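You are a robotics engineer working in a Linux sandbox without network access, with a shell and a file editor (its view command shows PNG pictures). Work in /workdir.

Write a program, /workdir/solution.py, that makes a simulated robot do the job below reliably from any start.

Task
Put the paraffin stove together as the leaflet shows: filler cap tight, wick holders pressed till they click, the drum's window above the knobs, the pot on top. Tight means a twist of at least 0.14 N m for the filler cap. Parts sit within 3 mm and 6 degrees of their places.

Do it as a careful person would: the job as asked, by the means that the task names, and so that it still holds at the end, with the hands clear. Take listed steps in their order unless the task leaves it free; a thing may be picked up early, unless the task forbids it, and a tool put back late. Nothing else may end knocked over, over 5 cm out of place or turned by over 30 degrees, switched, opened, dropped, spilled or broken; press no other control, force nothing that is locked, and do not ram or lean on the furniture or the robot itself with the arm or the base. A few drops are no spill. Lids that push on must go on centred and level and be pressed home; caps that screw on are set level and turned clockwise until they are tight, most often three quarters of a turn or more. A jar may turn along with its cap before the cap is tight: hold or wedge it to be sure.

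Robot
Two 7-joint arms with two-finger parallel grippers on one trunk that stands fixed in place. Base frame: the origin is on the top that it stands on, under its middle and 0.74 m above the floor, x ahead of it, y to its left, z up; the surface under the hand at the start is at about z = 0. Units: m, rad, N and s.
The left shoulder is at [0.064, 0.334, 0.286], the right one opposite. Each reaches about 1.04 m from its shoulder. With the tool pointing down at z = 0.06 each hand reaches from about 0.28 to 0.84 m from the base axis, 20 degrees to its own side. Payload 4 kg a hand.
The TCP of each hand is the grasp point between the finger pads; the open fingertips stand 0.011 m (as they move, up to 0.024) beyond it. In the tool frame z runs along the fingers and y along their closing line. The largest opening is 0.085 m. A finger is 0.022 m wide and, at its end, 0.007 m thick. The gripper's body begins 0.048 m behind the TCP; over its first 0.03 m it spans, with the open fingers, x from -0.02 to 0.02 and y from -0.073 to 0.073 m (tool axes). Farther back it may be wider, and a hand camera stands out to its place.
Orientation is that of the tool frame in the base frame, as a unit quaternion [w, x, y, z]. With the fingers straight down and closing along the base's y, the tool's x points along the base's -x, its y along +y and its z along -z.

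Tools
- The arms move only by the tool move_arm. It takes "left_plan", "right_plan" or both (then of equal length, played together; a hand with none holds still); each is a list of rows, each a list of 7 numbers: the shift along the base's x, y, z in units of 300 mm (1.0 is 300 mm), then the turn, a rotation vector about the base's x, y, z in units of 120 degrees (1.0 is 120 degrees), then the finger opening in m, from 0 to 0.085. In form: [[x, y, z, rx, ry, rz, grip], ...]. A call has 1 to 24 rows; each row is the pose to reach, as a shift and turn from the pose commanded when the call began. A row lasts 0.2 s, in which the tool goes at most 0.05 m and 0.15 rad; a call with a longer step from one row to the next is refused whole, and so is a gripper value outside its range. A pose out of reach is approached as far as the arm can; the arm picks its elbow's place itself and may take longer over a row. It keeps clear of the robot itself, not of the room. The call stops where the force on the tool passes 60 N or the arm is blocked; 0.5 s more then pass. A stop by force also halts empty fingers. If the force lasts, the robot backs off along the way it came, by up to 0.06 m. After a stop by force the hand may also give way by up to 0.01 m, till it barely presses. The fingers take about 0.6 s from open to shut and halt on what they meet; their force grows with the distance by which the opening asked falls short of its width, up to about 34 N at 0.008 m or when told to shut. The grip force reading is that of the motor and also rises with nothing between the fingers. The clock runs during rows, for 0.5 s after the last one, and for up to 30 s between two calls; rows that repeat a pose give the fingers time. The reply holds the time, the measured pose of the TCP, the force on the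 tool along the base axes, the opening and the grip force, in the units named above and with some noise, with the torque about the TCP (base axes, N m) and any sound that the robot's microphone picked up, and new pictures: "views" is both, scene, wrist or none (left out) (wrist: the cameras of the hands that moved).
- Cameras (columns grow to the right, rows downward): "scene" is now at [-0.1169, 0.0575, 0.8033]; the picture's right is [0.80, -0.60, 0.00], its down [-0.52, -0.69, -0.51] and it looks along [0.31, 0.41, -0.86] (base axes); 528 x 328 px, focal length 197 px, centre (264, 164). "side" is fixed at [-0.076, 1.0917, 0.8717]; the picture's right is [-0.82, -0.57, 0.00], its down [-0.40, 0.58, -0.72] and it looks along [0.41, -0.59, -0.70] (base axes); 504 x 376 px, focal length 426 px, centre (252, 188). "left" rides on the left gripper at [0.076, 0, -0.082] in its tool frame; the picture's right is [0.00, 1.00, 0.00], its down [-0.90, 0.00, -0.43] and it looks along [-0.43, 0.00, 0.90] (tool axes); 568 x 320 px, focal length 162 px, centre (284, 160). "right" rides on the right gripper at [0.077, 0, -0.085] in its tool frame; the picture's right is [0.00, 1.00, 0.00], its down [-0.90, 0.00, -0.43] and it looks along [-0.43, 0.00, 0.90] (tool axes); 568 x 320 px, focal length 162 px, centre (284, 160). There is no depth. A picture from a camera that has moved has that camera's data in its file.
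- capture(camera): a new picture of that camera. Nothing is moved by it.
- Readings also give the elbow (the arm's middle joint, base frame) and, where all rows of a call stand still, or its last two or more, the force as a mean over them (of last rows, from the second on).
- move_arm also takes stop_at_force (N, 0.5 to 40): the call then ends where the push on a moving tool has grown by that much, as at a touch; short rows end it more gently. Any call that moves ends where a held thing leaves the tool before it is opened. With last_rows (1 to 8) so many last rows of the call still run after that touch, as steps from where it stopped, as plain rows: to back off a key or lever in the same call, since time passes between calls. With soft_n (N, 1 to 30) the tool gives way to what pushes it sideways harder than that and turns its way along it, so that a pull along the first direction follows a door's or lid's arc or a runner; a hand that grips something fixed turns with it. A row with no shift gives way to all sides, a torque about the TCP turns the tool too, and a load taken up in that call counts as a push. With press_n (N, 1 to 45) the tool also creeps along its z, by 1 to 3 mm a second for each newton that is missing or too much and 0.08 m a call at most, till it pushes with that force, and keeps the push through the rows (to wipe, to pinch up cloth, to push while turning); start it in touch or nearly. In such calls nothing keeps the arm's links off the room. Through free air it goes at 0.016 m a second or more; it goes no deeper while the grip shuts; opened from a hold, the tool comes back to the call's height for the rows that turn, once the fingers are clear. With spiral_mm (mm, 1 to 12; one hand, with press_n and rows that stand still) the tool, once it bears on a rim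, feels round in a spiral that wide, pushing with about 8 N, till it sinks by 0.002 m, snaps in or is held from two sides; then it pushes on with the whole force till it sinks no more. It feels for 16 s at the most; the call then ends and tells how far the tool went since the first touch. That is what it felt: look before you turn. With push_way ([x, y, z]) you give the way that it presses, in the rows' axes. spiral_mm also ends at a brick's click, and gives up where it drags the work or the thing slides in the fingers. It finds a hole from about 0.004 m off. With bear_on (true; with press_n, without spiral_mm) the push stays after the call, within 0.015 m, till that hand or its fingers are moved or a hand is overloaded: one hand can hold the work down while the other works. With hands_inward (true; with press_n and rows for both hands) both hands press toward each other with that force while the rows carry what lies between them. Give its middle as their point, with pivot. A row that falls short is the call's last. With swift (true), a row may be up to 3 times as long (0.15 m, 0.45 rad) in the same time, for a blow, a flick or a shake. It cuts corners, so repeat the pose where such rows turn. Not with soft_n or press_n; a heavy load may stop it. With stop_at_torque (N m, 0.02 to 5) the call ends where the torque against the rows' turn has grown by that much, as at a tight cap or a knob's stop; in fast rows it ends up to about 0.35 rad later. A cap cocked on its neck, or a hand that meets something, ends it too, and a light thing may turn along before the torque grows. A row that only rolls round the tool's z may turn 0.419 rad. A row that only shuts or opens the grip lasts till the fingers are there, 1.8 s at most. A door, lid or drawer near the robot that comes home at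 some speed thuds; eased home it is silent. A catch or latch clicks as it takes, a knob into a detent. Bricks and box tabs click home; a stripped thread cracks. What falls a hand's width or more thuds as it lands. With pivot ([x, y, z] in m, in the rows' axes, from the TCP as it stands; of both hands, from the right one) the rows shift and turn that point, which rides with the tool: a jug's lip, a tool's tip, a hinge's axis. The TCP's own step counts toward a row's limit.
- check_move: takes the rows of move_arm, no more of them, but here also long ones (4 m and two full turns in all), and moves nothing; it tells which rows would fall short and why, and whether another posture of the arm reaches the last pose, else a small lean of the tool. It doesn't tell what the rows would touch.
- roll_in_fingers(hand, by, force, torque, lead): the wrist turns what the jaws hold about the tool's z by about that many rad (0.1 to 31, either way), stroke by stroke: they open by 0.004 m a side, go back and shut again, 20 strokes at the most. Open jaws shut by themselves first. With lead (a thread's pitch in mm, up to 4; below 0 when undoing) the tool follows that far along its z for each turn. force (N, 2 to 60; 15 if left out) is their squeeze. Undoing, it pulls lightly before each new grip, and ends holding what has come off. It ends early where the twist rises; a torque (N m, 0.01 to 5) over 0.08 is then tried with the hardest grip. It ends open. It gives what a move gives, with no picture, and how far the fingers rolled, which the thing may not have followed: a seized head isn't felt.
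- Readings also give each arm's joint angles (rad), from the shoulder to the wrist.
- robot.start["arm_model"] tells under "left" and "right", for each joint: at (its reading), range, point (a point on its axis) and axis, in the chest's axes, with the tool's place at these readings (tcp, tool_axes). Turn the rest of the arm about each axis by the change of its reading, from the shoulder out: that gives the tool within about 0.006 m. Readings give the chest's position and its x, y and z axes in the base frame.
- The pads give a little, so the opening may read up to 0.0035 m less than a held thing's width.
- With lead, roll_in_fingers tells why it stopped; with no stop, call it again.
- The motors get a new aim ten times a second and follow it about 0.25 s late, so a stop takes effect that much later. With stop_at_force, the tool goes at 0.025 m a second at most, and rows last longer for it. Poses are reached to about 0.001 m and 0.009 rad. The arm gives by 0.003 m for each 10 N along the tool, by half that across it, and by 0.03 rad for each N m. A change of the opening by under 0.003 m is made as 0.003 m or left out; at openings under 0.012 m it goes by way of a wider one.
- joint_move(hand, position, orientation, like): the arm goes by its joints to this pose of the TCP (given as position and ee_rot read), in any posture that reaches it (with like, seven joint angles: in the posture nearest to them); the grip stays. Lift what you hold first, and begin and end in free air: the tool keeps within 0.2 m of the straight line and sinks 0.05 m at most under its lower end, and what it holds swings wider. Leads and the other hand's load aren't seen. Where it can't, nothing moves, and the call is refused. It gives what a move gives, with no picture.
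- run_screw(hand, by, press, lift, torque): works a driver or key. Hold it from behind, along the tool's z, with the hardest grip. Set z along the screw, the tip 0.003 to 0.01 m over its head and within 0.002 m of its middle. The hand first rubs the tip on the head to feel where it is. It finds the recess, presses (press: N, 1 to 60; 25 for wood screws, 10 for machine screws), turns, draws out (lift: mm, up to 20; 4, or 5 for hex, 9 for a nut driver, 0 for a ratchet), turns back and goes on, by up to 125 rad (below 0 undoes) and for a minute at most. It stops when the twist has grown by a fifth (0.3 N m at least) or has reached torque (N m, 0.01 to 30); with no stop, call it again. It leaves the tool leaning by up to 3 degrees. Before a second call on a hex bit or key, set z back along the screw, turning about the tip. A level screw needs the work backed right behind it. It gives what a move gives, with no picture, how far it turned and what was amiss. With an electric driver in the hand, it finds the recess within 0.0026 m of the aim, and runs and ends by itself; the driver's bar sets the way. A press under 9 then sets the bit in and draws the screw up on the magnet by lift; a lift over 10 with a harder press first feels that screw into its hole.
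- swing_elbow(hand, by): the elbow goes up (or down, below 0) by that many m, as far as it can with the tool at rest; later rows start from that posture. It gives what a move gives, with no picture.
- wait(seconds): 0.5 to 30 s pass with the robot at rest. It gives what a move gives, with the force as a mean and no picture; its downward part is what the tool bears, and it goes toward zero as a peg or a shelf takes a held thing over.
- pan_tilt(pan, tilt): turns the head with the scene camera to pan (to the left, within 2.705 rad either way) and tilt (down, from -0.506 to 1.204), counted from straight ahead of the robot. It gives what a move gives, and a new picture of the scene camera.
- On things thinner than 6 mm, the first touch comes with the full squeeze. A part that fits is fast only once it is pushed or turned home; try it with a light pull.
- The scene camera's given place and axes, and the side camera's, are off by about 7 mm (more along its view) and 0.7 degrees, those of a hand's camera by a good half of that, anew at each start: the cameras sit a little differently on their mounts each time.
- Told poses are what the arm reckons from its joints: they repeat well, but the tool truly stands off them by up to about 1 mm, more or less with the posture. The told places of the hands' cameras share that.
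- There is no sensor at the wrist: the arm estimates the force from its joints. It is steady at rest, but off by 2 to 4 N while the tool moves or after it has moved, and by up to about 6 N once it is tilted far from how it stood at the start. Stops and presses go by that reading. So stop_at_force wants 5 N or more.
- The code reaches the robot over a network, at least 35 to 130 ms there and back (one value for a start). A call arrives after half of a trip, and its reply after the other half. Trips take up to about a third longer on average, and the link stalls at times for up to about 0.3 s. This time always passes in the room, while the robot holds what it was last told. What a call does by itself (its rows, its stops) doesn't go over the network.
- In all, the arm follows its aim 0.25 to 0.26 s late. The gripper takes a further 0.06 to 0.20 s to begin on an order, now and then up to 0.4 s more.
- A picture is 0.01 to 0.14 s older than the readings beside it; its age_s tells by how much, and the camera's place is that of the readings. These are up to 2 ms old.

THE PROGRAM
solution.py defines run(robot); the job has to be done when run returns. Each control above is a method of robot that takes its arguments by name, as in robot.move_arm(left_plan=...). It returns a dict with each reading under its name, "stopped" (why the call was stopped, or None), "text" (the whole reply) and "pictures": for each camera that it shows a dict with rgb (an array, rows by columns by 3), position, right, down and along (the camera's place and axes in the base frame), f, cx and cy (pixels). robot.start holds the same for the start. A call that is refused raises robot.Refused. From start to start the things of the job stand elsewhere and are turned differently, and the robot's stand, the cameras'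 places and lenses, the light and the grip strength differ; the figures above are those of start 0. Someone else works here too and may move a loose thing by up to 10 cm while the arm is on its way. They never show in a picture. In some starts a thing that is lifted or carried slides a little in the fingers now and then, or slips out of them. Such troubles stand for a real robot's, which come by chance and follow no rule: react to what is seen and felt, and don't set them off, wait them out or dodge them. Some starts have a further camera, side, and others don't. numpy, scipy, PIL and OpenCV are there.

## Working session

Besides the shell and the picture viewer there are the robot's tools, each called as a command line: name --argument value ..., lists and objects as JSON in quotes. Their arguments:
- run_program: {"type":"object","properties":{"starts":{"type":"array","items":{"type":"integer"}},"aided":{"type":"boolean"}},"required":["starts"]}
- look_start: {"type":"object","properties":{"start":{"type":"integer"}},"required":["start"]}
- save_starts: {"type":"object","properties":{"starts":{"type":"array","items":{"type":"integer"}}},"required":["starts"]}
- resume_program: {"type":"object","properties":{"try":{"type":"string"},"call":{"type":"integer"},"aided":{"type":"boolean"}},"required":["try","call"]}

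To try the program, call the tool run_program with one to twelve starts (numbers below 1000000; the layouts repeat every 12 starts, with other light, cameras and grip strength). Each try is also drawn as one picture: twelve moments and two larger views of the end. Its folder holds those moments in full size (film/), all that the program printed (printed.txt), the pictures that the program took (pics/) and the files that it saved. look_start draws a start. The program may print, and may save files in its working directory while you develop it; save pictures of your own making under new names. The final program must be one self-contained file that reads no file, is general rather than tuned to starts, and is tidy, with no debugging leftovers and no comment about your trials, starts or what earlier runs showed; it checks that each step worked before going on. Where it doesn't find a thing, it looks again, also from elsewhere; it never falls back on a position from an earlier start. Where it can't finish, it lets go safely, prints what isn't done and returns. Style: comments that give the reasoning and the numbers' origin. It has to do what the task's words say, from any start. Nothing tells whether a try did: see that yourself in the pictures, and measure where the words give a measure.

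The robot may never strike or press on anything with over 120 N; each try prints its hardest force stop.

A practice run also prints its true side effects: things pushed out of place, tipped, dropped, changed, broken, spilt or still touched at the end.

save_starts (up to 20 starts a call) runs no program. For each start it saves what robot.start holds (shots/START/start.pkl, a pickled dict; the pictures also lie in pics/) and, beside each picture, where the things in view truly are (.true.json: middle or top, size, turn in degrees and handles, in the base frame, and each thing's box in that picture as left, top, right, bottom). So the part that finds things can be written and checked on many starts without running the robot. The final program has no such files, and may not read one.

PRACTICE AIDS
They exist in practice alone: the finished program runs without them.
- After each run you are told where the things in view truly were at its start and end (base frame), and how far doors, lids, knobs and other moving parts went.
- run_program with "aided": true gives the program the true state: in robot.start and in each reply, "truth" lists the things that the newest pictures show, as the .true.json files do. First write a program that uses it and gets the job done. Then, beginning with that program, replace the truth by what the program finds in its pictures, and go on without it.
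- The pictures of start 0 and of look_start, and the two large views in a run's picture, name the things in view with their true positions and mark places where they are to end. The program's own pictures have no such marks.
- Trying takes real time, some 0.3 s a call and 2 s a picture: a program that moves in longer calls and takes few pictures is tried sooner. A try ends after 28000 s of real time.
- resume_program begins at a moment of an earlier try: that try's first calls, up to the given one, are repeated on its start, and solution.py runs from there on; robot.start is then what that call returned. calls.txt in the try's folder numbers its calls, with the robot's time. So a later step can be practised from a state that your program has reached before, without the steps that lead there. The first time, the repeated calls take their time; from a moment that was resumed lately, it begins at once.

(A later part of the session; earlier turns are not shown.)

View /workdir/runs/029_start79/film.png

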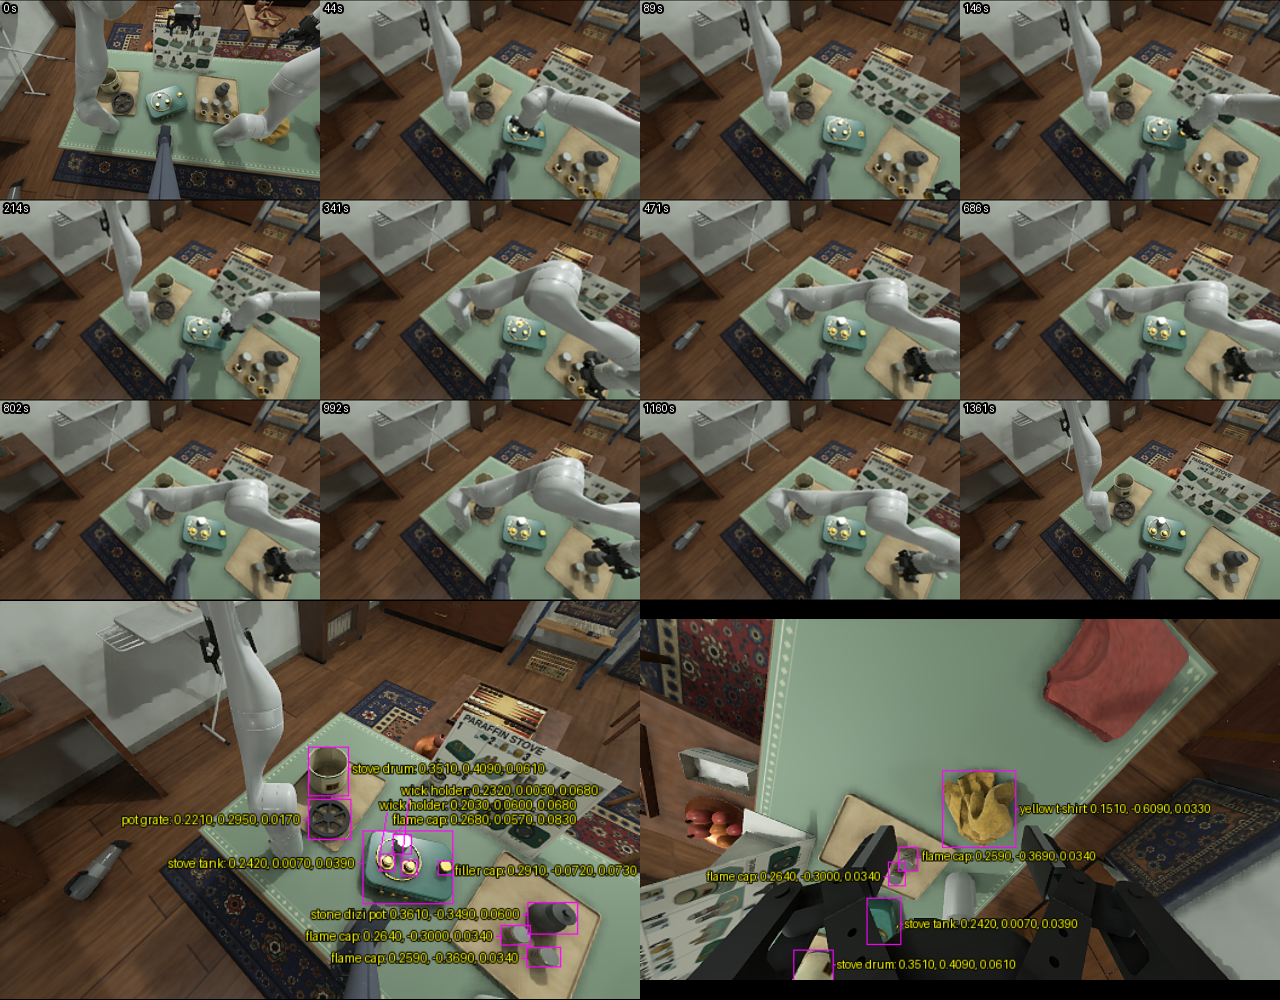

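View /workdir/runs/029_start83/film.png

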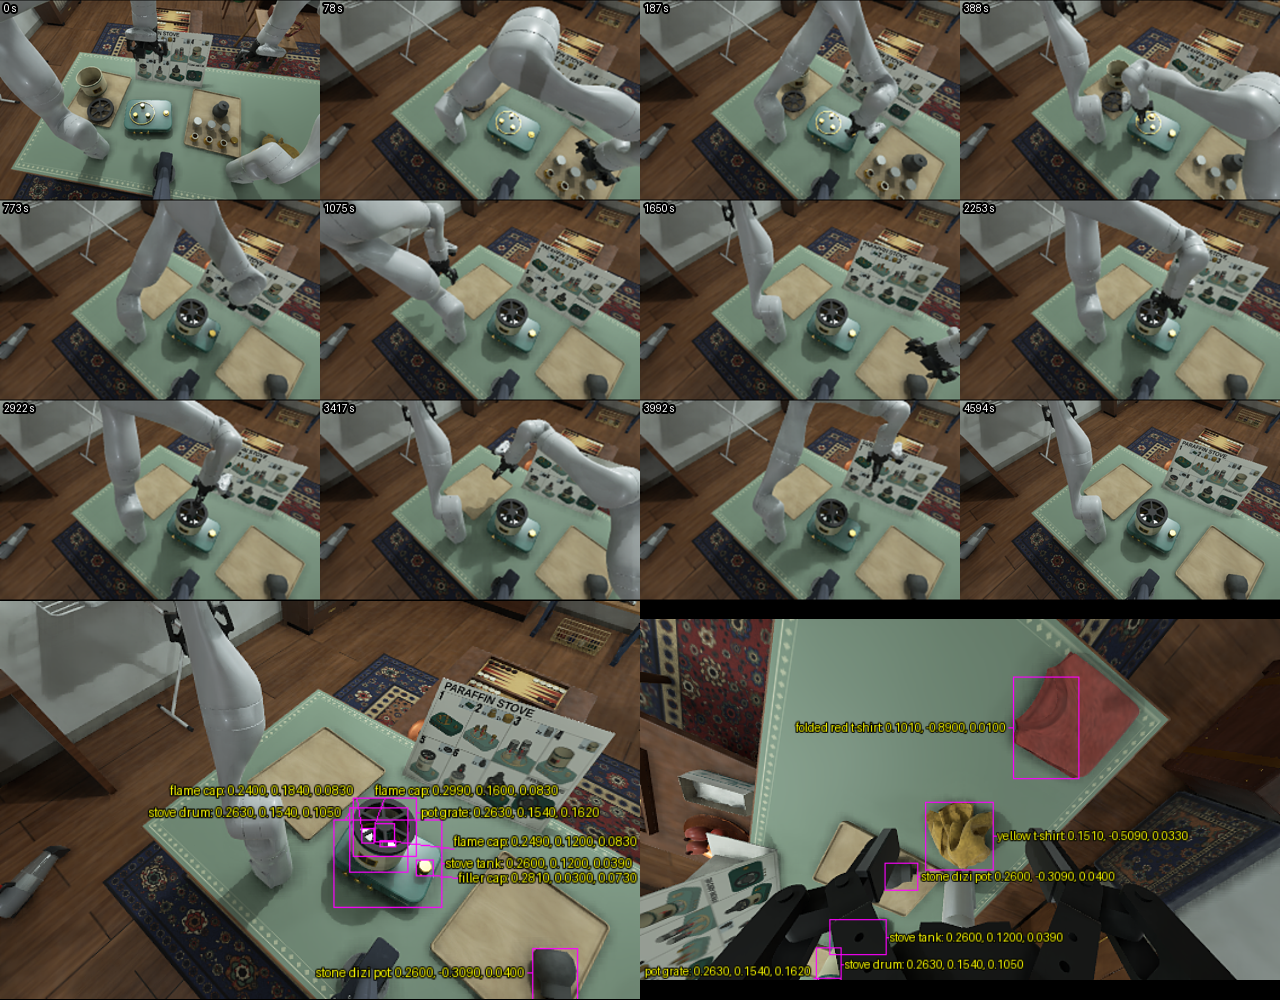

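```bash
cd /workdir && cp solution.py final_b.py && cat src/c_job.py | sed -n 1,400p
```

```text
# ---------------------------------------------------------------- the job

class Grip:
    """How a part is taken and seated.

    The grasp point lies `height` over its foot, `aside` of its axis and `lead` beyond the TCP.
    The fingers read `width` on it and come with `opening`.  Its foot meets what it goes on
    at the height `entry` over the table, and is home at `seat`.
    """

    def __init__(self, height, lead, width, opening, entry, seat, aside=0.0):
        self.height, self.lead, self.width, self.opening = height, lead, width, opening
        self.entry, self.seat, self.aside = entry, seat, aside
        self.loose = width + 0.016      # the opening that lets go of it

    def poses(self, leans):
        """Tool poses in the part's frame, by (side and lean, yaw), and each row's lean."""
        rows = [(side, lean) for side in {self.aside, -self.aside} for lean in rad(leans)]
        return np.array([[pose(self.height * UP) @ facing(yaw, lean) @ pose((0, side, -self.lead)) for yaw in YAWS]
                         for side, lean in rows]), np.array(rows)[:, 1]


# These follow from the shapes above; the widths are up to 0.001 m less, as the pads give.
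GRIPS = {
    "wick holder": Grip(0.022, 0.011, 0.031, 0.055, 0.078, 0.050),
    "filler cap": Grip(0.013, 0.0175, 0.0324, 0.054, 0.072, 0.067),     # it then screws down by 0.005
    "flame cap": Grip(0.040, 0.006, 0.0404, 0.064, 0.086, 0.055),
    "drum": Grip(0.095, 0.010, 0.003, 0.030, 0.0605, 0.050, aside=0.068),       # pinched by its wall
    "grate": Grip(0.014, 0.0125, 0.053, 0.072, 0.160, 0.151),       # the fingers wedge between its spokes
    "pot": Grip(0.084, 0.010, 0.053, 0.085, 0.173, 0.173),
}
SPINS = np.array([upright((0, 0, 0), yaw) for yaw in YAWS])
LEANS = [0, -10, -20, -30, -40, 10, 20]     # degrees; the other way the camera comes down on the part
# The filler cap sinks by 0.002 m a turn, so its 0.005 m of thread take just under two and a half turns.
PITCH, THREAD = 0.002 / (2 * np.pi), rad(890)
TIGHT = 0.2         # N m: the task's 0.14, and some more for the reading's error
# The leaflet has the filler cap and the wick holders in one step; the task names the cap first.
STEPS = ([("filler cap", NECK)] + [(kind, tube) for kind in ("wick holder", "flame cap") for tube in TUBES]
         + [(kind, np.zeros(3)) for kind in ("drum", "grate", "pot")])
ONLY = None  #DEV


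class Job:
    """What is known of the stove and its parts, and the steps that put it together."""

    def __init__(self, robot):
        self.robot = robot
        self.hands = [Hand(robot, name) for name in ("left", "right")]
        self.room = Room(self.hands)
        self.things = self.room.things
        self.tank, self.hand, self.done, self.overviews = None, None, [], []
        self.trays, self.missing = [], [Thing(kind, np.eye(4)) for kind, _ in STEPS]
        self.source = None      # where the part last taken from a tray stood
        self.screwed = 0.0      # how far the filler cap has been turned
        self.window_seen = False

    # ------------------------------------------------ looking

    def park(self, hand):
        if norm(hand.pose[:3, 3] - hand.parking[:3, 3]) > 0.02:
            self.room.go(hand, hand.parking, OPEN)

    def use(self, hand):
        """Makes a hand the working one; the other gets out of its way."""
        if self.hand not in (None, hand):
            self.park(self.hand)
        self.hand = hand
        if not hand.calibrated:
            self.calibrate(hand)

    def look(self, target, distance, **wishes):
        """A view of the target from the working hand, by the best pose that the arm gets to."""
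        for _ in range(3):
            cost, T = self.room.lookout(self.hand, target, distance, **wishes)
            log("look", np.round(target, 3), distance, round(float(cost), 1), quiet=cost < 6)  #DEV
            if cost > 100:
                break
            try:
                self.room.go(self.hand, T, OPEN)
                return self.hand.view()
            except Trouble:     # thrice, which bars that pose: there are plenty of others to look from
                self.room.failures += 3 * [(self.hand.name, T)]
        raise Trouble("the hand can't get to where it would see")

    def head_view(self, pan):
        return View(self.hands[0].call("pan_tilt", pan=float(pan), tilt=1.0)["pictures"]["scene"])

    def calibrate(self, hand):
        """Finds how the camera really sits on the hand; it is told only to about 0.01 m.

        The tank stands still while the hand turns and sinks over it, so only one
        mount makes five views agree.  If they can't agree within 2.5 pixels, the tank
        was moved, and the older views are dropped.
        """
        tank, told = self.tank, hand.mount
        marks = np.vstack([0.06 * radial(rad([0, 90, 180, 270])), NECK, [[0, 0, 0.03]]]) + 0.05 * UP
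        marks[-1, 2] = top = max(t.place[2] + t.shape.height for t in riders(tank, self.things))
        seen, blind = [], 0

        def misses(x):
            hand.mount, tank.pose = told @ pose(x[:3], x[3:6]), upright((x[6], x[7], 0), x[8])
            errors = [(v.project(apply(tank.pose, marks)) - pixels).ravel() for v, pixels in seen]
            return np.hstack(errors + [30 * x[:6]])     # a slight pull toward the told mount

        for distance, twist in [(0.30, 0.0), (0.28, 1.7), (0.17, 1.7), (0.17, -1.7), (0.28, -1.7)] * 3:
            view = self.look(apply(tank.pose, np.array([0.025, 0, top - 0.02])), distance, twist=twist)
            if not find(tank, self.things, [view], tank.place, 0.2, sink=0.01):
                log("calibrate: tank not found"); show(view, [tank], self.things, "nocal")  #DEV
                blind += 1
                if blind > 2 + 2 * len(seen):
                    break
                continue
            fit(tank, self.things, [view], [0.004, 0.004, 0.01, 0.02, 0.02, 0.02])
            seen.append((view, view.project(apply(tank.pose, marks))))
            while True:
                result = least_squares(misses, np.r_[np.zeros(6), tank.place[:2], yaw_of(tank.pose)])
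                log("calibrate", len(seen), np.round(np.abs(result.fun).max(), 2), np.round(result.x, 4), quiet=np.abs(result.fun).max() < 1)  #DEV
                if np.abs(misses(result.x)).max() < 2.5 or len(seen) == 1:
                    break
                seen.pop(0)
            self.room.carve([view])
            if len(seen) == 5:
                views = [v for v, _ in seen]
                fit(tank, self.things, views, [0.004, 0.004, 0, 0, 0, 0.02], hand)
                log("mount", np.round(hand.mount[:3, 3], 4), round(support([tank], self.things, views), 2))  #DEV
                hand.calibrated = True
                self.overviews += views
                return
        hand.mount = told
        raise Trouble("the tank does not show clearly, or does not stand still")

    def look_round(self, near=None, wanted=None):
        """Looks for the missing parts till all, or the wanted one, are found.

        It looks on the trays, then at and round a place, then round the tank: each time from two
        sides and from 0.3 m, where a picture takes in a whole tray.
        """
        places = sorted(self.trays, key=lambda tray: 0 if near is None else norm(tray - near))
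        if near is not None:
            places += [near, *(near + 0.2 * radial(rad([0, 120, 240, 60, 180, 300])))]
        for place in places + list(apply(self.tank.pose, 0.35 * radial(rad([0, 180, 60, 120, 240, 300])))):
            if not self.missing or wanted in self.things:
                return
            try:
                views = [self.look(place, 0.3, twist=twist) for twist in (-0.9, 0.9)]
            except Trouble:
                continue
            absent = set()
            # Wide parts first: a small model may fit a piece of a larger part, but not the other way round.
            for part in sorted(self.missing, key=lambda part: -part.shape.radius):
                if part.kind not in absent and find(part, self.things + [part], views, place, 0.27):
                    self.missing.remove(part)
                    self.things.append(part)
                    log("found", part.kind, np.round(part.place, 3), round(support([part], self.things, views), 2), truth_error(part), quiet=truth_size(part) < 3)  #DEV
                else:
                    absent.add(part.kind)
            self.room.carve(views)

    def find_tank(self):
        """Looks with the head for teal at the height of the tank's top, and at each such patch with a hand.

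        Returns the pictures that it took on the way.
        """
        views = [View(p, next((h for h in self.hands if h.name == name), None))
                 for name, p in self.robot.start["pictures"].items()]
        self.room.carve(views)
        for pans in ((-0.7, 0.7), (1.5, 0.5, -0.5, -1.5)):
            for hand in self.hands:
                self.park(hand)
            views += [self.head_view(pan) for pan in pans]
            self.room.carve(views)
            for place in colour_peaks("teal", 0.05, 0.18, views, 3):
                self.tank = Thing("tank", upright(place * [1, 1, 0]))
                self.things[:] = [self.tank]
                hand = min(self.hands, key=lambda h: self.room.lookout(h, place, 0.3)[0] + norm(h.shoulder - place))
                try:
                    self.use(hand)
                    return views + self.overviews
                except Trouble as trouble:
                    print(f"At a teal patch: {trouble}.")
            self.things.clear()
            views = []
        raise Trouble("the tank was not found")

    def survey(self):
        """Finds the tank, the trays round it and the parts."""
        views = self.find_tank()
        self.trays = [spot for spot in colour_peaks("tray", 0.0, 0.28, views, 4) if norm(spot - self.tank.place) < 0.7]
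        log("trays", np.round(self.trays, 2)[:, :2].tolist())  #DEV
        self.look_round()
        show_map(self)  #DEV

    def track(self, thing, view):
        """Measures a standing thing anew, and whatever else the view shows to have been moved."""
        before = thing.pose  #DEV
        seen = follow(thing, self.things, [view])
        log("track" if seen else "LOST", thing.kind, np.round(thing.place, 3), "moved", np.round(1000 * (thing.place - before[:3, 3])[:2], 1), round(support(riders(thing, self.things), self.things, [view]), 2), truth_error(thing), quiet=seen and norm(thing.place - before[:3, 3]) < 0.002)  #DEV
        show(view, [t for t in self.things if t is thing or t.parent is not None], self.things, thing.kind if seen else "lost")  #DEV
        for other in self.things:
            top = apply(other.pose, other.shape.height * UP + 0.02 * radial(rad([0, 120, 240])))
            if (other is not thing and other.parent is None and norm(view.eye - other.place) < 0.3
                    and view.shows(top, self.things).all() and not plausible(other, self.things, [view], 0.3)):
                before = other.pose
                if not (follow(other, self.things, [view]) and plausible(other, self.things, [view], 0.6)):
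                    other.pose = before
                log("  other", other.kind, np.round(1000 * (other.place - before[:3, 3])[:2], 1), truth_error(other), quiet=norm(other.pose - before) < 1e-6)  #DEV
        return seen

    def seek(self, thing):
        """Looks for a thing that is not where it was, at last also with the other hand."""
        place = thing.place * [1, 1, 0]
        smaller = [t for t in self.things if t.parent is None and t.shape.radius < thing.shape.radius < 0.03]
        other = next(hand for hand in self.hands if hand is not self.hand)
        # A small part may have been taken for a still smaller one, so these are doubted too.
        for hand, doubted in ((self.hand, [thing]), (self.hand, smaller), (other, [])):
            self.use(hand)
            if thing is self.tank:
                for offset in [np.zeros(3), *(0.15 * radial(rad([0, 120, 240])))]:
                    with suppress(Trouble):
                        if find(thing, self.things, [self.look(place + offset + 0.05 * UP, 0.3)], place, 0.2):
                            return
            else:
                self.missing += [t for t in self.things if t in doubted]
                self.things[:] = [t for t in self.things if t not in doubted]
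                self.look_round(place, thing)
                if thing in self.things:
                    return
        raise Trouble(f"the {thing.kind} was not found")

    def find_window(self, drum, side):
        """Looks round the drum from a side on till its window shows, and shows squarely enough.

        One view finds the window within about 50 degrees.  Where the arm can't get round, the window
        is supposed in the unseen part of the wall; it is looked at again on the stove.  `square` is
        the cosine of the view to the window; 0.45 gives its turn to about a degree.
        """
        views, sides, best = [], list(side + rad([0, 65, -65, 130, -130, 180])), 0
        while sides and len(views) < 9 and best < 0.45:
            side = sides.pop(0)
            target, way = drum.place + 0.07 * radial(side) + 0.06 * UP, unit(-radial(side) - 0.7 * UP)
            if views and self.room.lookout(self.hand, target, 0.17, way)[0] > 20:
                continue
            views.append(self.look(target, 0.17, way=way))
            if not self.track(drum.parent or drum, views[-1]):
                self.seek(drum.parent or drum)
                sides.insert(0, side)
                continue
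            kept = drum.pose
            found = read_window(drum, self.things, views[-1:])
            window = yaw_of(drum.pose) - np.pi / 2
            square = found * radial(window) @ unit(views[-1].eye - drum.place - 0.07 * radial(window) - 0.05 * UP)
            if square > best:
                sides, best = sides if best else list(window + rad([30, -30, 0])), square
            elif best:
                drum.pose = kept
            else:
                read_window(drum, self.things, views)
            show(views[-1], [drum], self.things, "window"); log("window", found, round(float(square), 2), round(np.degrees(yaw_of(drum.pose)), 1), truth_error(drum))  #DEV
        self.window_seen = best > 0

    # ------------------------------------------------ taking

    def seat(self, kind, where):
        """The pose in which a part is home, centred on what it goes over."""
        local = pose(where + GRIPS[kind].seat * UP)
        under = {"flame cap": "wick holder", "grate": "drum", "pot": "grate"}.get(kind)
        for rider in self.done:
            if rider.kind == under and norm(rider.local[:2, 3] - where[:2]) < 0.01:
                # Nothing centres the pot: it goes midway between the grate's middle and the tank's.
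                local[:2, 3] = rider.local[:2, 3] / (2 if kind == "pot" else 1)
        return self.tank.pose @ local

    def plan(self, part, seat):
        """The cheapest (cost, hand, tool pose in the part's frame) to take a part and put it on its seat.

        Leaning, turning the wrist and changing hands cost a little, too.
        """
        grip, period = GRIPS[part.kind], PERIOD.get(part.kind, rad(10))
        grasps, leans = grip.poses(LEANS)
        barred = 1e3 * (np.abs(wrap(YAWS[:, None] - YAWS, period)) > 0.01)      # the turn that the part may get
        if part.kind == "grate":        # the fingers only fit between its spokes
            barred += 1e3 * (np.abs(wrap(YAWS, period)) > 0.01)
        options = []
        for hand in self.hands:
            take, put = part.pose @ grasps, seat @ grasps
            cost = (self.room.cost(hand, take, grip.opening, HOVER)[:, :, None]
                    + self.room.cost(hand, put, grip.width + 0.012, HOVER + 0.02, skip=part)[:, None, :]
                    + 0.15 * np.abs(hand.twist(take)[:, :, None] - hand.twist(put)[:, None, :])
                    + (leans[:, None, None] / rad(18)) ** 2 + barred + 1.5 * (hand is not self.hand))
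            row, yaw, _ = np.unravel_index(cost.argmin(), cost.shape)
            options.append((cost.min(), hand, grasps[row, yaw]))
            log("  plan", part.kind, hand.name, round(float(cost.min()), 1), "lean", round(np.degrees(leans[row])), "twist", np.round([hand.twist(take[row, yaw]), hand.twist(put[row, _])], 1), quiet=True)  #DEV
        return min(options, key=lambda option: option[0])

    def approach(self, part, planner):
        """Brings open fingers round the part in stages, seeing at each that it still stands there.

        The stages are: hovering, just over the part, and round it.  The open fingers have 0.01 m of
        room a side, so a part that is found 0.005 m off is approached anew.  The planner gives
        (cost, hand, tool pose in the part's frame, ...); its last choice is returned.
        """
        grip, choice, stage = GRIPS[part.kind], None, 0
        for _ in range(16):
            if choice is None:
                choice = planner()
                cost, hand, grasp = choice[:3]
                log("plan", part.kind, hand.name, round(float(cost), 1), "lean", round(np.degrees(np.arccos(-grasp[2, 2]))), quiet=cost < 6)  #DEV
                if cost > 45:
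                    raise Trouble(f"neither hand can get at the {part.kind}")
                self.use(hand)
                self.room.go(hand, raised(part.pose @ grasp, HOVER), grip.opening)
                stage, free = 0, hand.reaches(part.pose @ grasp)
            elif stage < 2:
                hand.shift(raised(part.pose @ grasp, (HOVER, 0.036)[stage]))
            else:
                free = hand.lower(part.pose @ grasp) < 0.003
            base = part.parent or part      # what is fixed to the tank is measured with it
            before, kept = part.pose, base.pose
            seen = self.track(base, hand.view())
            moved = norm(part.place - before[:3, 3])
            if seen and free and stage == 2 and moved < 0.004:
                base.pose = kept        # measured from above it is surer than from between the fingers
                return choice
            crowded = self.room.cost(hand, part.pose @ grasp, grip.opening, HOVER) > cost + 12
            if seen and free and not crowded and moved < (0.0025 if stage else 0.005):
                stage += 1
                continue
            if stage:
                hand.rise(before[2, 3] + grasp[2, 3] + HOVER - hand.pose[2, 3])
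            if not seen:
                self.seek(base)
            elif not free and moved < 0.004:
                self.room.failures.append((hand.name, before @ grasp))
            if part.kind == "drum" and (moved > 0.012 or not seen):
                self.find_window(part, yaw_of(part.pose) - np.pi / 2)
            if moved > 0.01 or crowded or not (seen and free):
                choice = None
            stage = 0
        raise Trouble(f"the fingers could not be brought round the {part.kind}")

    def shut_on(self, part):
        """Shuts the fingers, and backs off unless they read the part's width."""
        hand, grip = self.hand, GRIPS[part.kind]
        hand.grip(0.0)
        # Leaning fingers wedge between the grate's spokes farther out.
        if hand.gap < grip.width / 2 or abs(hand.gap - grip.width) > (0.012 if part.kind == "grate" else 0.004):
            gap = hand.gap
            self.room.failures.append((hand.name, hand.pose))
            hand.grip(grip.opening)
            hand.rise()
            raise Trouble(f"the fingers shut to {gap:.4f} m, which is not the {part.kind}'s width")

    def take(self, part, where):
        """Picks a part up, held so that it can be seated; for the drum that needs the window's place."""
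        if part.kind == "drum" and part.place[2] < 2 * TRAY_FLOOR:
            self.use(self.plan(part, self.seat(part.kind, where))[1])
            away = self.hand.shoulder - part.place
            self.find_window(part, np.arctan2(away[1], away[0]))
        _, hand, grasp = self.approach(part, lambda: self.plan(part, self.seat(part.kind, where)))
        self.shut_on(part)
        if part.place[2] < 2 * TRAY_FLOOR:
            self.source = part.pose
        part.attach(hand)
        part.local[1, 3] = inv(grasp)[1, 3]     # the fingers have centred it between them
        if part.kind == "grate":                # and set the grate square to themselves
            part.local = inv(GRIPS[part.kind].poses([0])[0][0, 0])
        hand.held = part
        hand.rise(step=0.025)

    # ------------------------------------------------ seating

    def aim(self, part, where):
        """Carries the held part to just over its seat; returns the tool pose at which it is home.

        Part and tank are measured in one picture, so that the camera's error falls out: first
        well over the stove, then 0.006 m over the entry, till two such measures agree.
        """
        hand, grip = self.hand, GRIPS[part.kind]
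        top = max(t.place[2] + t.shape.height for t in riders(self.tank, self.things))
        high = (grip.entry + 0.04 if part.kind == "filler cap" else top + 0.03) - grip.seat
        low = grip.entry + 0.006 - grip.seat
        turns = SPINS[::round(PERIOD.get(part.kind, YAWS[1]) / YAWS[1])]
        turn, height = None, high
        for _ in range(10):
            goals = self.seat(part.kind, where) @ turns @ inv(part.local)
            if turn is None:
                cost = (self.room.cost(hand, goals, grip.width + 0.012, high)
                        + 0.15 * np.abs(hand.twist(goals) - hand.twist()))
                turn = cost.argmin()
                log("put", round(float(cost.min()), 1), "twist", round(float(hand.twist(goals[turn])), 1), quiet=cost.min() < 6)  #DEV
                if cost.min() > 30:
                    raise Trouble(f"the {part.kind} can't be seated as it is held")
                self.room.go(hand, raised(goals[turn], high))
            elif height == low and hand.lower(raised(goals[turn], low)) > 0.003:
                self.put_back()
                raise Trouble(f"the {part.kind} met something above its seat")
            else:
                hand.shift(raised(goals[turn], height))
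```

```bash
cd /workdir && sed -n 400,800p src/c_job.py
```

```text
                hand.shift(raised(goals[turn], height))
            view = hand.view()
            kept = part.local  #DEV
            follow_held(part, self.things, view, hand.pose @ pose(grip.lead * UP))
            log("hold", [round(float(s), 2) for s, _ in DEV["options"]], np.round(1000 * (part.local - kept)[:3, 3], 1), np.round(np.degrees(turn_of(part.local @ inv(kept))), 1), truth_error(part), truth_local(part), quiet=norm(part.local - kept) < 0.04 and norm((part.local - kept)[:3, 3]) < 0.002 and truth_size(part) < 2)  #DEV
            brass = part.kind in ("wick holder", "filler cap")      # small and shiny, they show fewer edges
            if support([part], self.things, [view]) < (0.3 if brass else 0.45):
                self.put_back()
                raise Trouble(f"the {part.kind} has come askew in the fingers")
            if not self.track(self.tank, view):
                hand.shift(raised(goals[turn], high + 0.08))
                if not self.track(self.tank, hand.view()):
                    raise Trouble("the tank is not where it was")
                turn, height = None, high
                continue
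            goal = self.seat(part.kind, where) @ turns[turn] @ inv(part.local)
            change = norm(apply(goal, part.local[:3, 3]) - apply(goals[turn], part.local[:3, 3]))
            if change > 0.004:      # the tank or the part has moved: rise and aim anew
                if height == low:
                    hand.rise(high - low)
                turn, height = (None if change > 0.015 else turn), high
            elif height == high:
                height = low
                if not hand.reaches(goal):
                    self.room.failures.append((hand.name, goal))
                    turn, height = None, high
            else:
                if norm((goal - hand.pose)[:2, 3]) > 0.0006:
                    hand.shift(raised(goal, low))
                return goal
        raise Trouble(f"the {part.kind} could not be brought over its seat")

    def click_home(self):
        """Presses a held wick holder, harder each time, till it clicks; push fits take up to 30 N."""
        hand = self.hand
        for force in (28, 34, 42):
            hand.move([hand.pose], rest=14, press_n=force, push_way=[0, 0, -1])
            clicked = "snap" in str(hand.reply.get("heard"))
            if clicked:
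                break
        hand.move([hand.pose], rest=4, press_n=4, push_way=[0, 0, -1])     # eases off, so that the arm won't spring
        return clicked

    def put(self, part, where, feel):
        """Seats the held part and lets go; with `feel` it feels round for the way in if it meets a rim.

        It is sent 0.008 m past its seat, so that the touch, and not the model, ends the move.
        """
        hand, grip = self.hand, GRIPS[part.kind]
        goal = self.aim(part, where)
        # A holder is in once it is 4 mm down its tube; the rest go all the way by themselves.
        allowed = grip.entry - grip.seat - 0.004 if part.kind == "wick holder" else 0.003
        left = hand.lower(raised(goal, -0.008)) - 0.008
        if left > allowed:      # the force reading may have stopped it for nothing
            left = hand.lower(raised(goal, -0.008)) - 0.008
        if left > allowed and feel and part.kind != "pot":
            hand.move([hand.pose], press_n=12, push_way=[0, 0, -1], spiral_mm=4)
            left = hand.pose[2, 3] - goal[2, 3]
        log("down", part.kind, "left %.1f" % (1000 * left), "off", np.round(1000 * (hand.pose - goal)[:2, 3], 1), quiet=(0.006 < left < 0.012 if part.kind == "wick holder" else abs(left) < 0.0015))  #DEV
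        clicked = part.kind != "wick holder" or left <= allowed and self.click_home()
        if left > allowed or not clicked:
            hand.rise(grip.entry - grip.seat + 0.02)
            raise Trouble(f"the {part.kind} did not go home")
        self.let_go()
        part.pose = upright([*part.place[:2], grip.seat], yaw_of(part.pose))
        part.attach(self.tank)

    def let_go(self):
        """Opens just enough to clear the part, as its neighbours are near, and rises."""
        hand = self.hand
        part, hand.held = hand.held, None
        part.attach(None)
        hand.grip(GRIPS[part.kind].loose)
        hand.rise()

    def put_back(self):
        """Sets the held part down where it was taken from; if the hand can't get there, where it is.

        It may hang lower than is thought, so it is carried high.
        """
        hand, part, high = self.hand, self.hand.held, 2 * HOVER
        hand.rise()
        goals = self.source @ SPINS @ inv(part.local)
        cost = self.room.cost(hand, goals, GRIPS[part.kind].opening, high)
        with suppress(Trouble):
            self.room.go(hand, raised(goals[(cost + 0.15 * np.abs(hand.twist(goals) - hand.twist())).argmin()], high))
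        if hand.held:
            hand.lower(raised(hand.pose, -part.place[2] - 0.008))
            self.let_go()
            part.pose = upright([*part.place[:2], self.source[2, 3]], yaw_of(part.pose))

    def fault(self, part, where, view):
        """Measures a part on the stove; tells what is amiss unless it is within 3 mm and 4 degrees.

        The task allows 6 degrees; 2 are left for the measure's error.  The camera looks aslant,
        so a part that sits too high shows as standing aside.
        """
        self.track(self.tank, view)
        kept = part.local
        fit(part, self.things, [view], [0.002, 0.002, 0, 0, 0, 0.02 * (part.kind in PERIOD)])
        off = inv(self.seat(part.kind, where)) @ part.pose
        turned = abs(wrap(yaw_of(off), PERIOD[part.kind])) if part.kind in PERIOD else 0
        log("inspect", part.kind, np.round(1000 * off[:2, 3], 1), "turn %.1f" % np.degrees(turned), round(support([part], self.things, [view]), 2), truth_error(part), quiet=norm(off[:2, 3]) < 0.0018 and turned < 0.035 and truth_size(part) < 1.5)  #DEV
        show(view, riders(self.tank, self.things), self.things, "inspect")  #DEV
        if not plausible(part, self.things, [view], 0.35):
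            part.local = kept
            return f"the {part.kind} is not seen on its seat"
        if norm(off[:2, 3]) > 0.003 or turned > rad(4):
            return f"the {part.kind} sits {1000 * norm(off[:2, 3]):.1f} mm and {np.degrees(turned):.0f} degrees off"
        return None

    def inspect(self, part, where):
        """Checks a seated part, in doubt by a second look; one that is amiss is left to be taken again."""
        if part.kind == "drum":
            kept, known = part.local, self.window_seen
            self.find_window(part, yaw_of(self.tank.pose) - np.pi / 2)
            if known and not self.window_seen:      # bare wall all round bears out what was seen before
                part.local = kept
        fault = (self.fault(part, where, self.hand.view())
                 and self.fault(part, where, self.look(part.place + part.shape.height * UP, 0.15)))
        if fault and part.kind == "wick holder":    # it has clicked, so it is home and must not be pulled at
            part.local = pose(where + GRIPS[part.kind].seat * UP)
        elif fault:
            part.attach(None)
            raise Trouble(fault)

    def plan_stroke(self, cap):
        """The cost, hand, tool pose in the cap's frame and clockwise turn (30 to 120 degrees) of the best stroke."""
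        grasps, leans = GRIPS[cap.kind].poses(LEANS)
        options = []
        for hand in self.hands:
            cost = self.room.cost(hand, cap.pose @ grasps, GRIPS[cap.kind].loose, HOVER)
            for steps in (3, 6, 9, 12):
                worst = np.max([np.roll(cost, k, axis=1) for k in range(steps + 1)], axis=0)
                total = worst + (leans[:, None] / rad(15)) ** 2 + 24 / steps + 1.5 * (hand is not self.hand)
                row, yaw = np.unravel_index(total.argmin(), total.shape)
                options.append((total.min(), hand, grasps[row, yaw], steps * YAWS[1]))
        return min(options, key=lambda option: option[0])

    def stroke(self, cap, grasp, sweep, steps=1, **options):
        """Grips the filler cap, turns it clockwise in so many steps, lets go and turns back.

        Returns whether the turn was stopped, and the most twist that the cap bore at rest.  The
        reading drifts by about 0.1 N m, so the higher of two with open fingers is taken off.
        """
        hand, axis, step = self.hand, cap.pose, sweep / steps
        hand.shift(axis @ grasp)
        idle, readings = hand.torque, []
        self.shut_on(cap)
        for k in range(steps):
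            angles = step * (k + eased(step / ROW_TURN))
            stopped = hand.move([axis @ upright(-PITCH * a * UP, -a) @ grasp for a in angles], **options)
            readings.append(hand.torque)
        angle = -yaw_of(hand.pose @ inv(axis @ grasp))
        hand.grip(GRIPS[cap.kind].loose)
        borne = max(readings) - max(idle, hand.torque)
        holding = (idle, readings, hand.torque)  #DEV
        self.screwed += angle
        cap.local = upright(NECK + (GRIPS[cap.kind].seat - PITCH * min(self.screwed, THREAD)) * UP)
        hand.move([axis @ upright((0, 0, 0), -a) @ grasp for a in angle * (1 - eased(angle / ROW_TURN))])
        log("  turn", round(np.degrees(angle)), round(np.degrees(self.screwed)), bool(stopped), holding, round(borne, 2), truth_yaw(cap), truth_error(self.tank), quiet=not stopped and borne < 0.1)  #DEV
        return stopped, borne

    def tighten(self, cap):
        """Screws the filler cap down till its thread is run in and it is measured to be tight.

        Long strokes end at a rise of the torque, but that reading wanders while the arm moves.
        So the proof is a short twist that is held.  Past about 0.4 N m the pads just slip, which
        spares the thread; as they slip the twist comes and goes, so it is read every 4 degrees.
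        The tank is watched after each stroke, in case it turns along.
        """
        cap.local = upright(NECK + cap.local[2, 3] * UP)
        _, hand, grasp, sweep = self.approach(cap, lambda: self.plan_stroke(cap))
        probe, jams, limit = self.screwed > THREAD, 0, max(self.screwed, THREAD) + rad(200)
        while self.screwed < limit and jams < 4:
            if probe:
                borne = self.stroke(cap, grasp, rad(20), steps=5)[1]
                if borne >= TIGHT and self.screwed > THREAD + rad(10):
                    hand.rise()
                    return
                jams += borne >= TIGHT
                probe = borne >= TIGHT / 2
            else:
                probe = self.stroke(cap, grasp, sweep, stop_at_torque=0.3)[0]
            probe = probe or self.screwed > THREAD - rad(10)
            before = cap.place
            if not self.track(self.tank, hand.view()) or norm(cap.place - before) > 0.004:
                hand.rise()
                raise Trouble("the tank has moved")
        self.room.failures.append((hand.name, hand.pose))       # in another posture the torque may read better
        hand.rise()
        raise Trouble("the filler cap " + ("jams" if jams else "does not get tight"))

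    # ------------------------------------------------ the whole

    def mount(self, kind, where):
        """Takes the handiest part of a kind, seats it and checks it; after a trouble it goes on from what is left."""
        while self.missing:     # only with all parts found is it sure that none is taken for another
            self.missing[0].pose = self.tank.pose
            self.seek(self.missing[0])
        free = [t for t in self.things if t.kind == kind and t not in self.done]
        part = min(free, key=lambda t: self.plan(t, self.seat(kind, where))[0])
        for attempt in range(8):
            try:
                if attempt and attempt % 2 == 0 and self.hand.held:     # a new hold may do better
                    self.put_back()
                if part.parent is None:
                    if attempt and part.place[2] < 2 * TRAY_FLOOR:
                        self.seek(part)
                    self.take(part, where)
                if part.parent is self.hand:
                    self.put(part, where, feel=attempt > 0)
                if kind != "filler cap" or not self.screwed:
                    self.inspect(part, where)
                if kind == "filler cap":
                    self.tighten(part)
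                self.done.append(part)
                self.room.failures.clear()
                return
            except Trouble as trouble:
                print(f"Trying again: {trouble}.")
                show(self.hand.view(), [part], self.things, "trouble"); log("TROUBLE", trouble, truth_error(part))  #DEV
        raise Trouble(f"the {kind} could not be put in place")

    def leave(self):
        """Sets down what is still held, and takes the hands clear."""
        for hand in self.hands:
            try:
                if hand.held:
                    self.put_back()
                self.park(hand)
            except Trouble as trouble:
                print(f"While taking the {hand.name} hand away: {trouble}.")


def run(robot):
    """Does the job, or as much of it as works, and leaves the hands empty and clear."""
    robot = Spy(robot)  #DEV
    job = Job(robot)
    try:
        job.survey()
        for kind, where in STEPS:
            if ONLY and kind not in ONLY: continue  #DEV
            job.mount(kind, where)
        print("The stove is together.")
    except Trouble as trouble:
        print(f"Stopped: {trouble}. Not done:", ", ".join(kind for kind, _ in STEPS[len(job.done):]))
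    job.leave()
    dev_end(job)  #DEV
```

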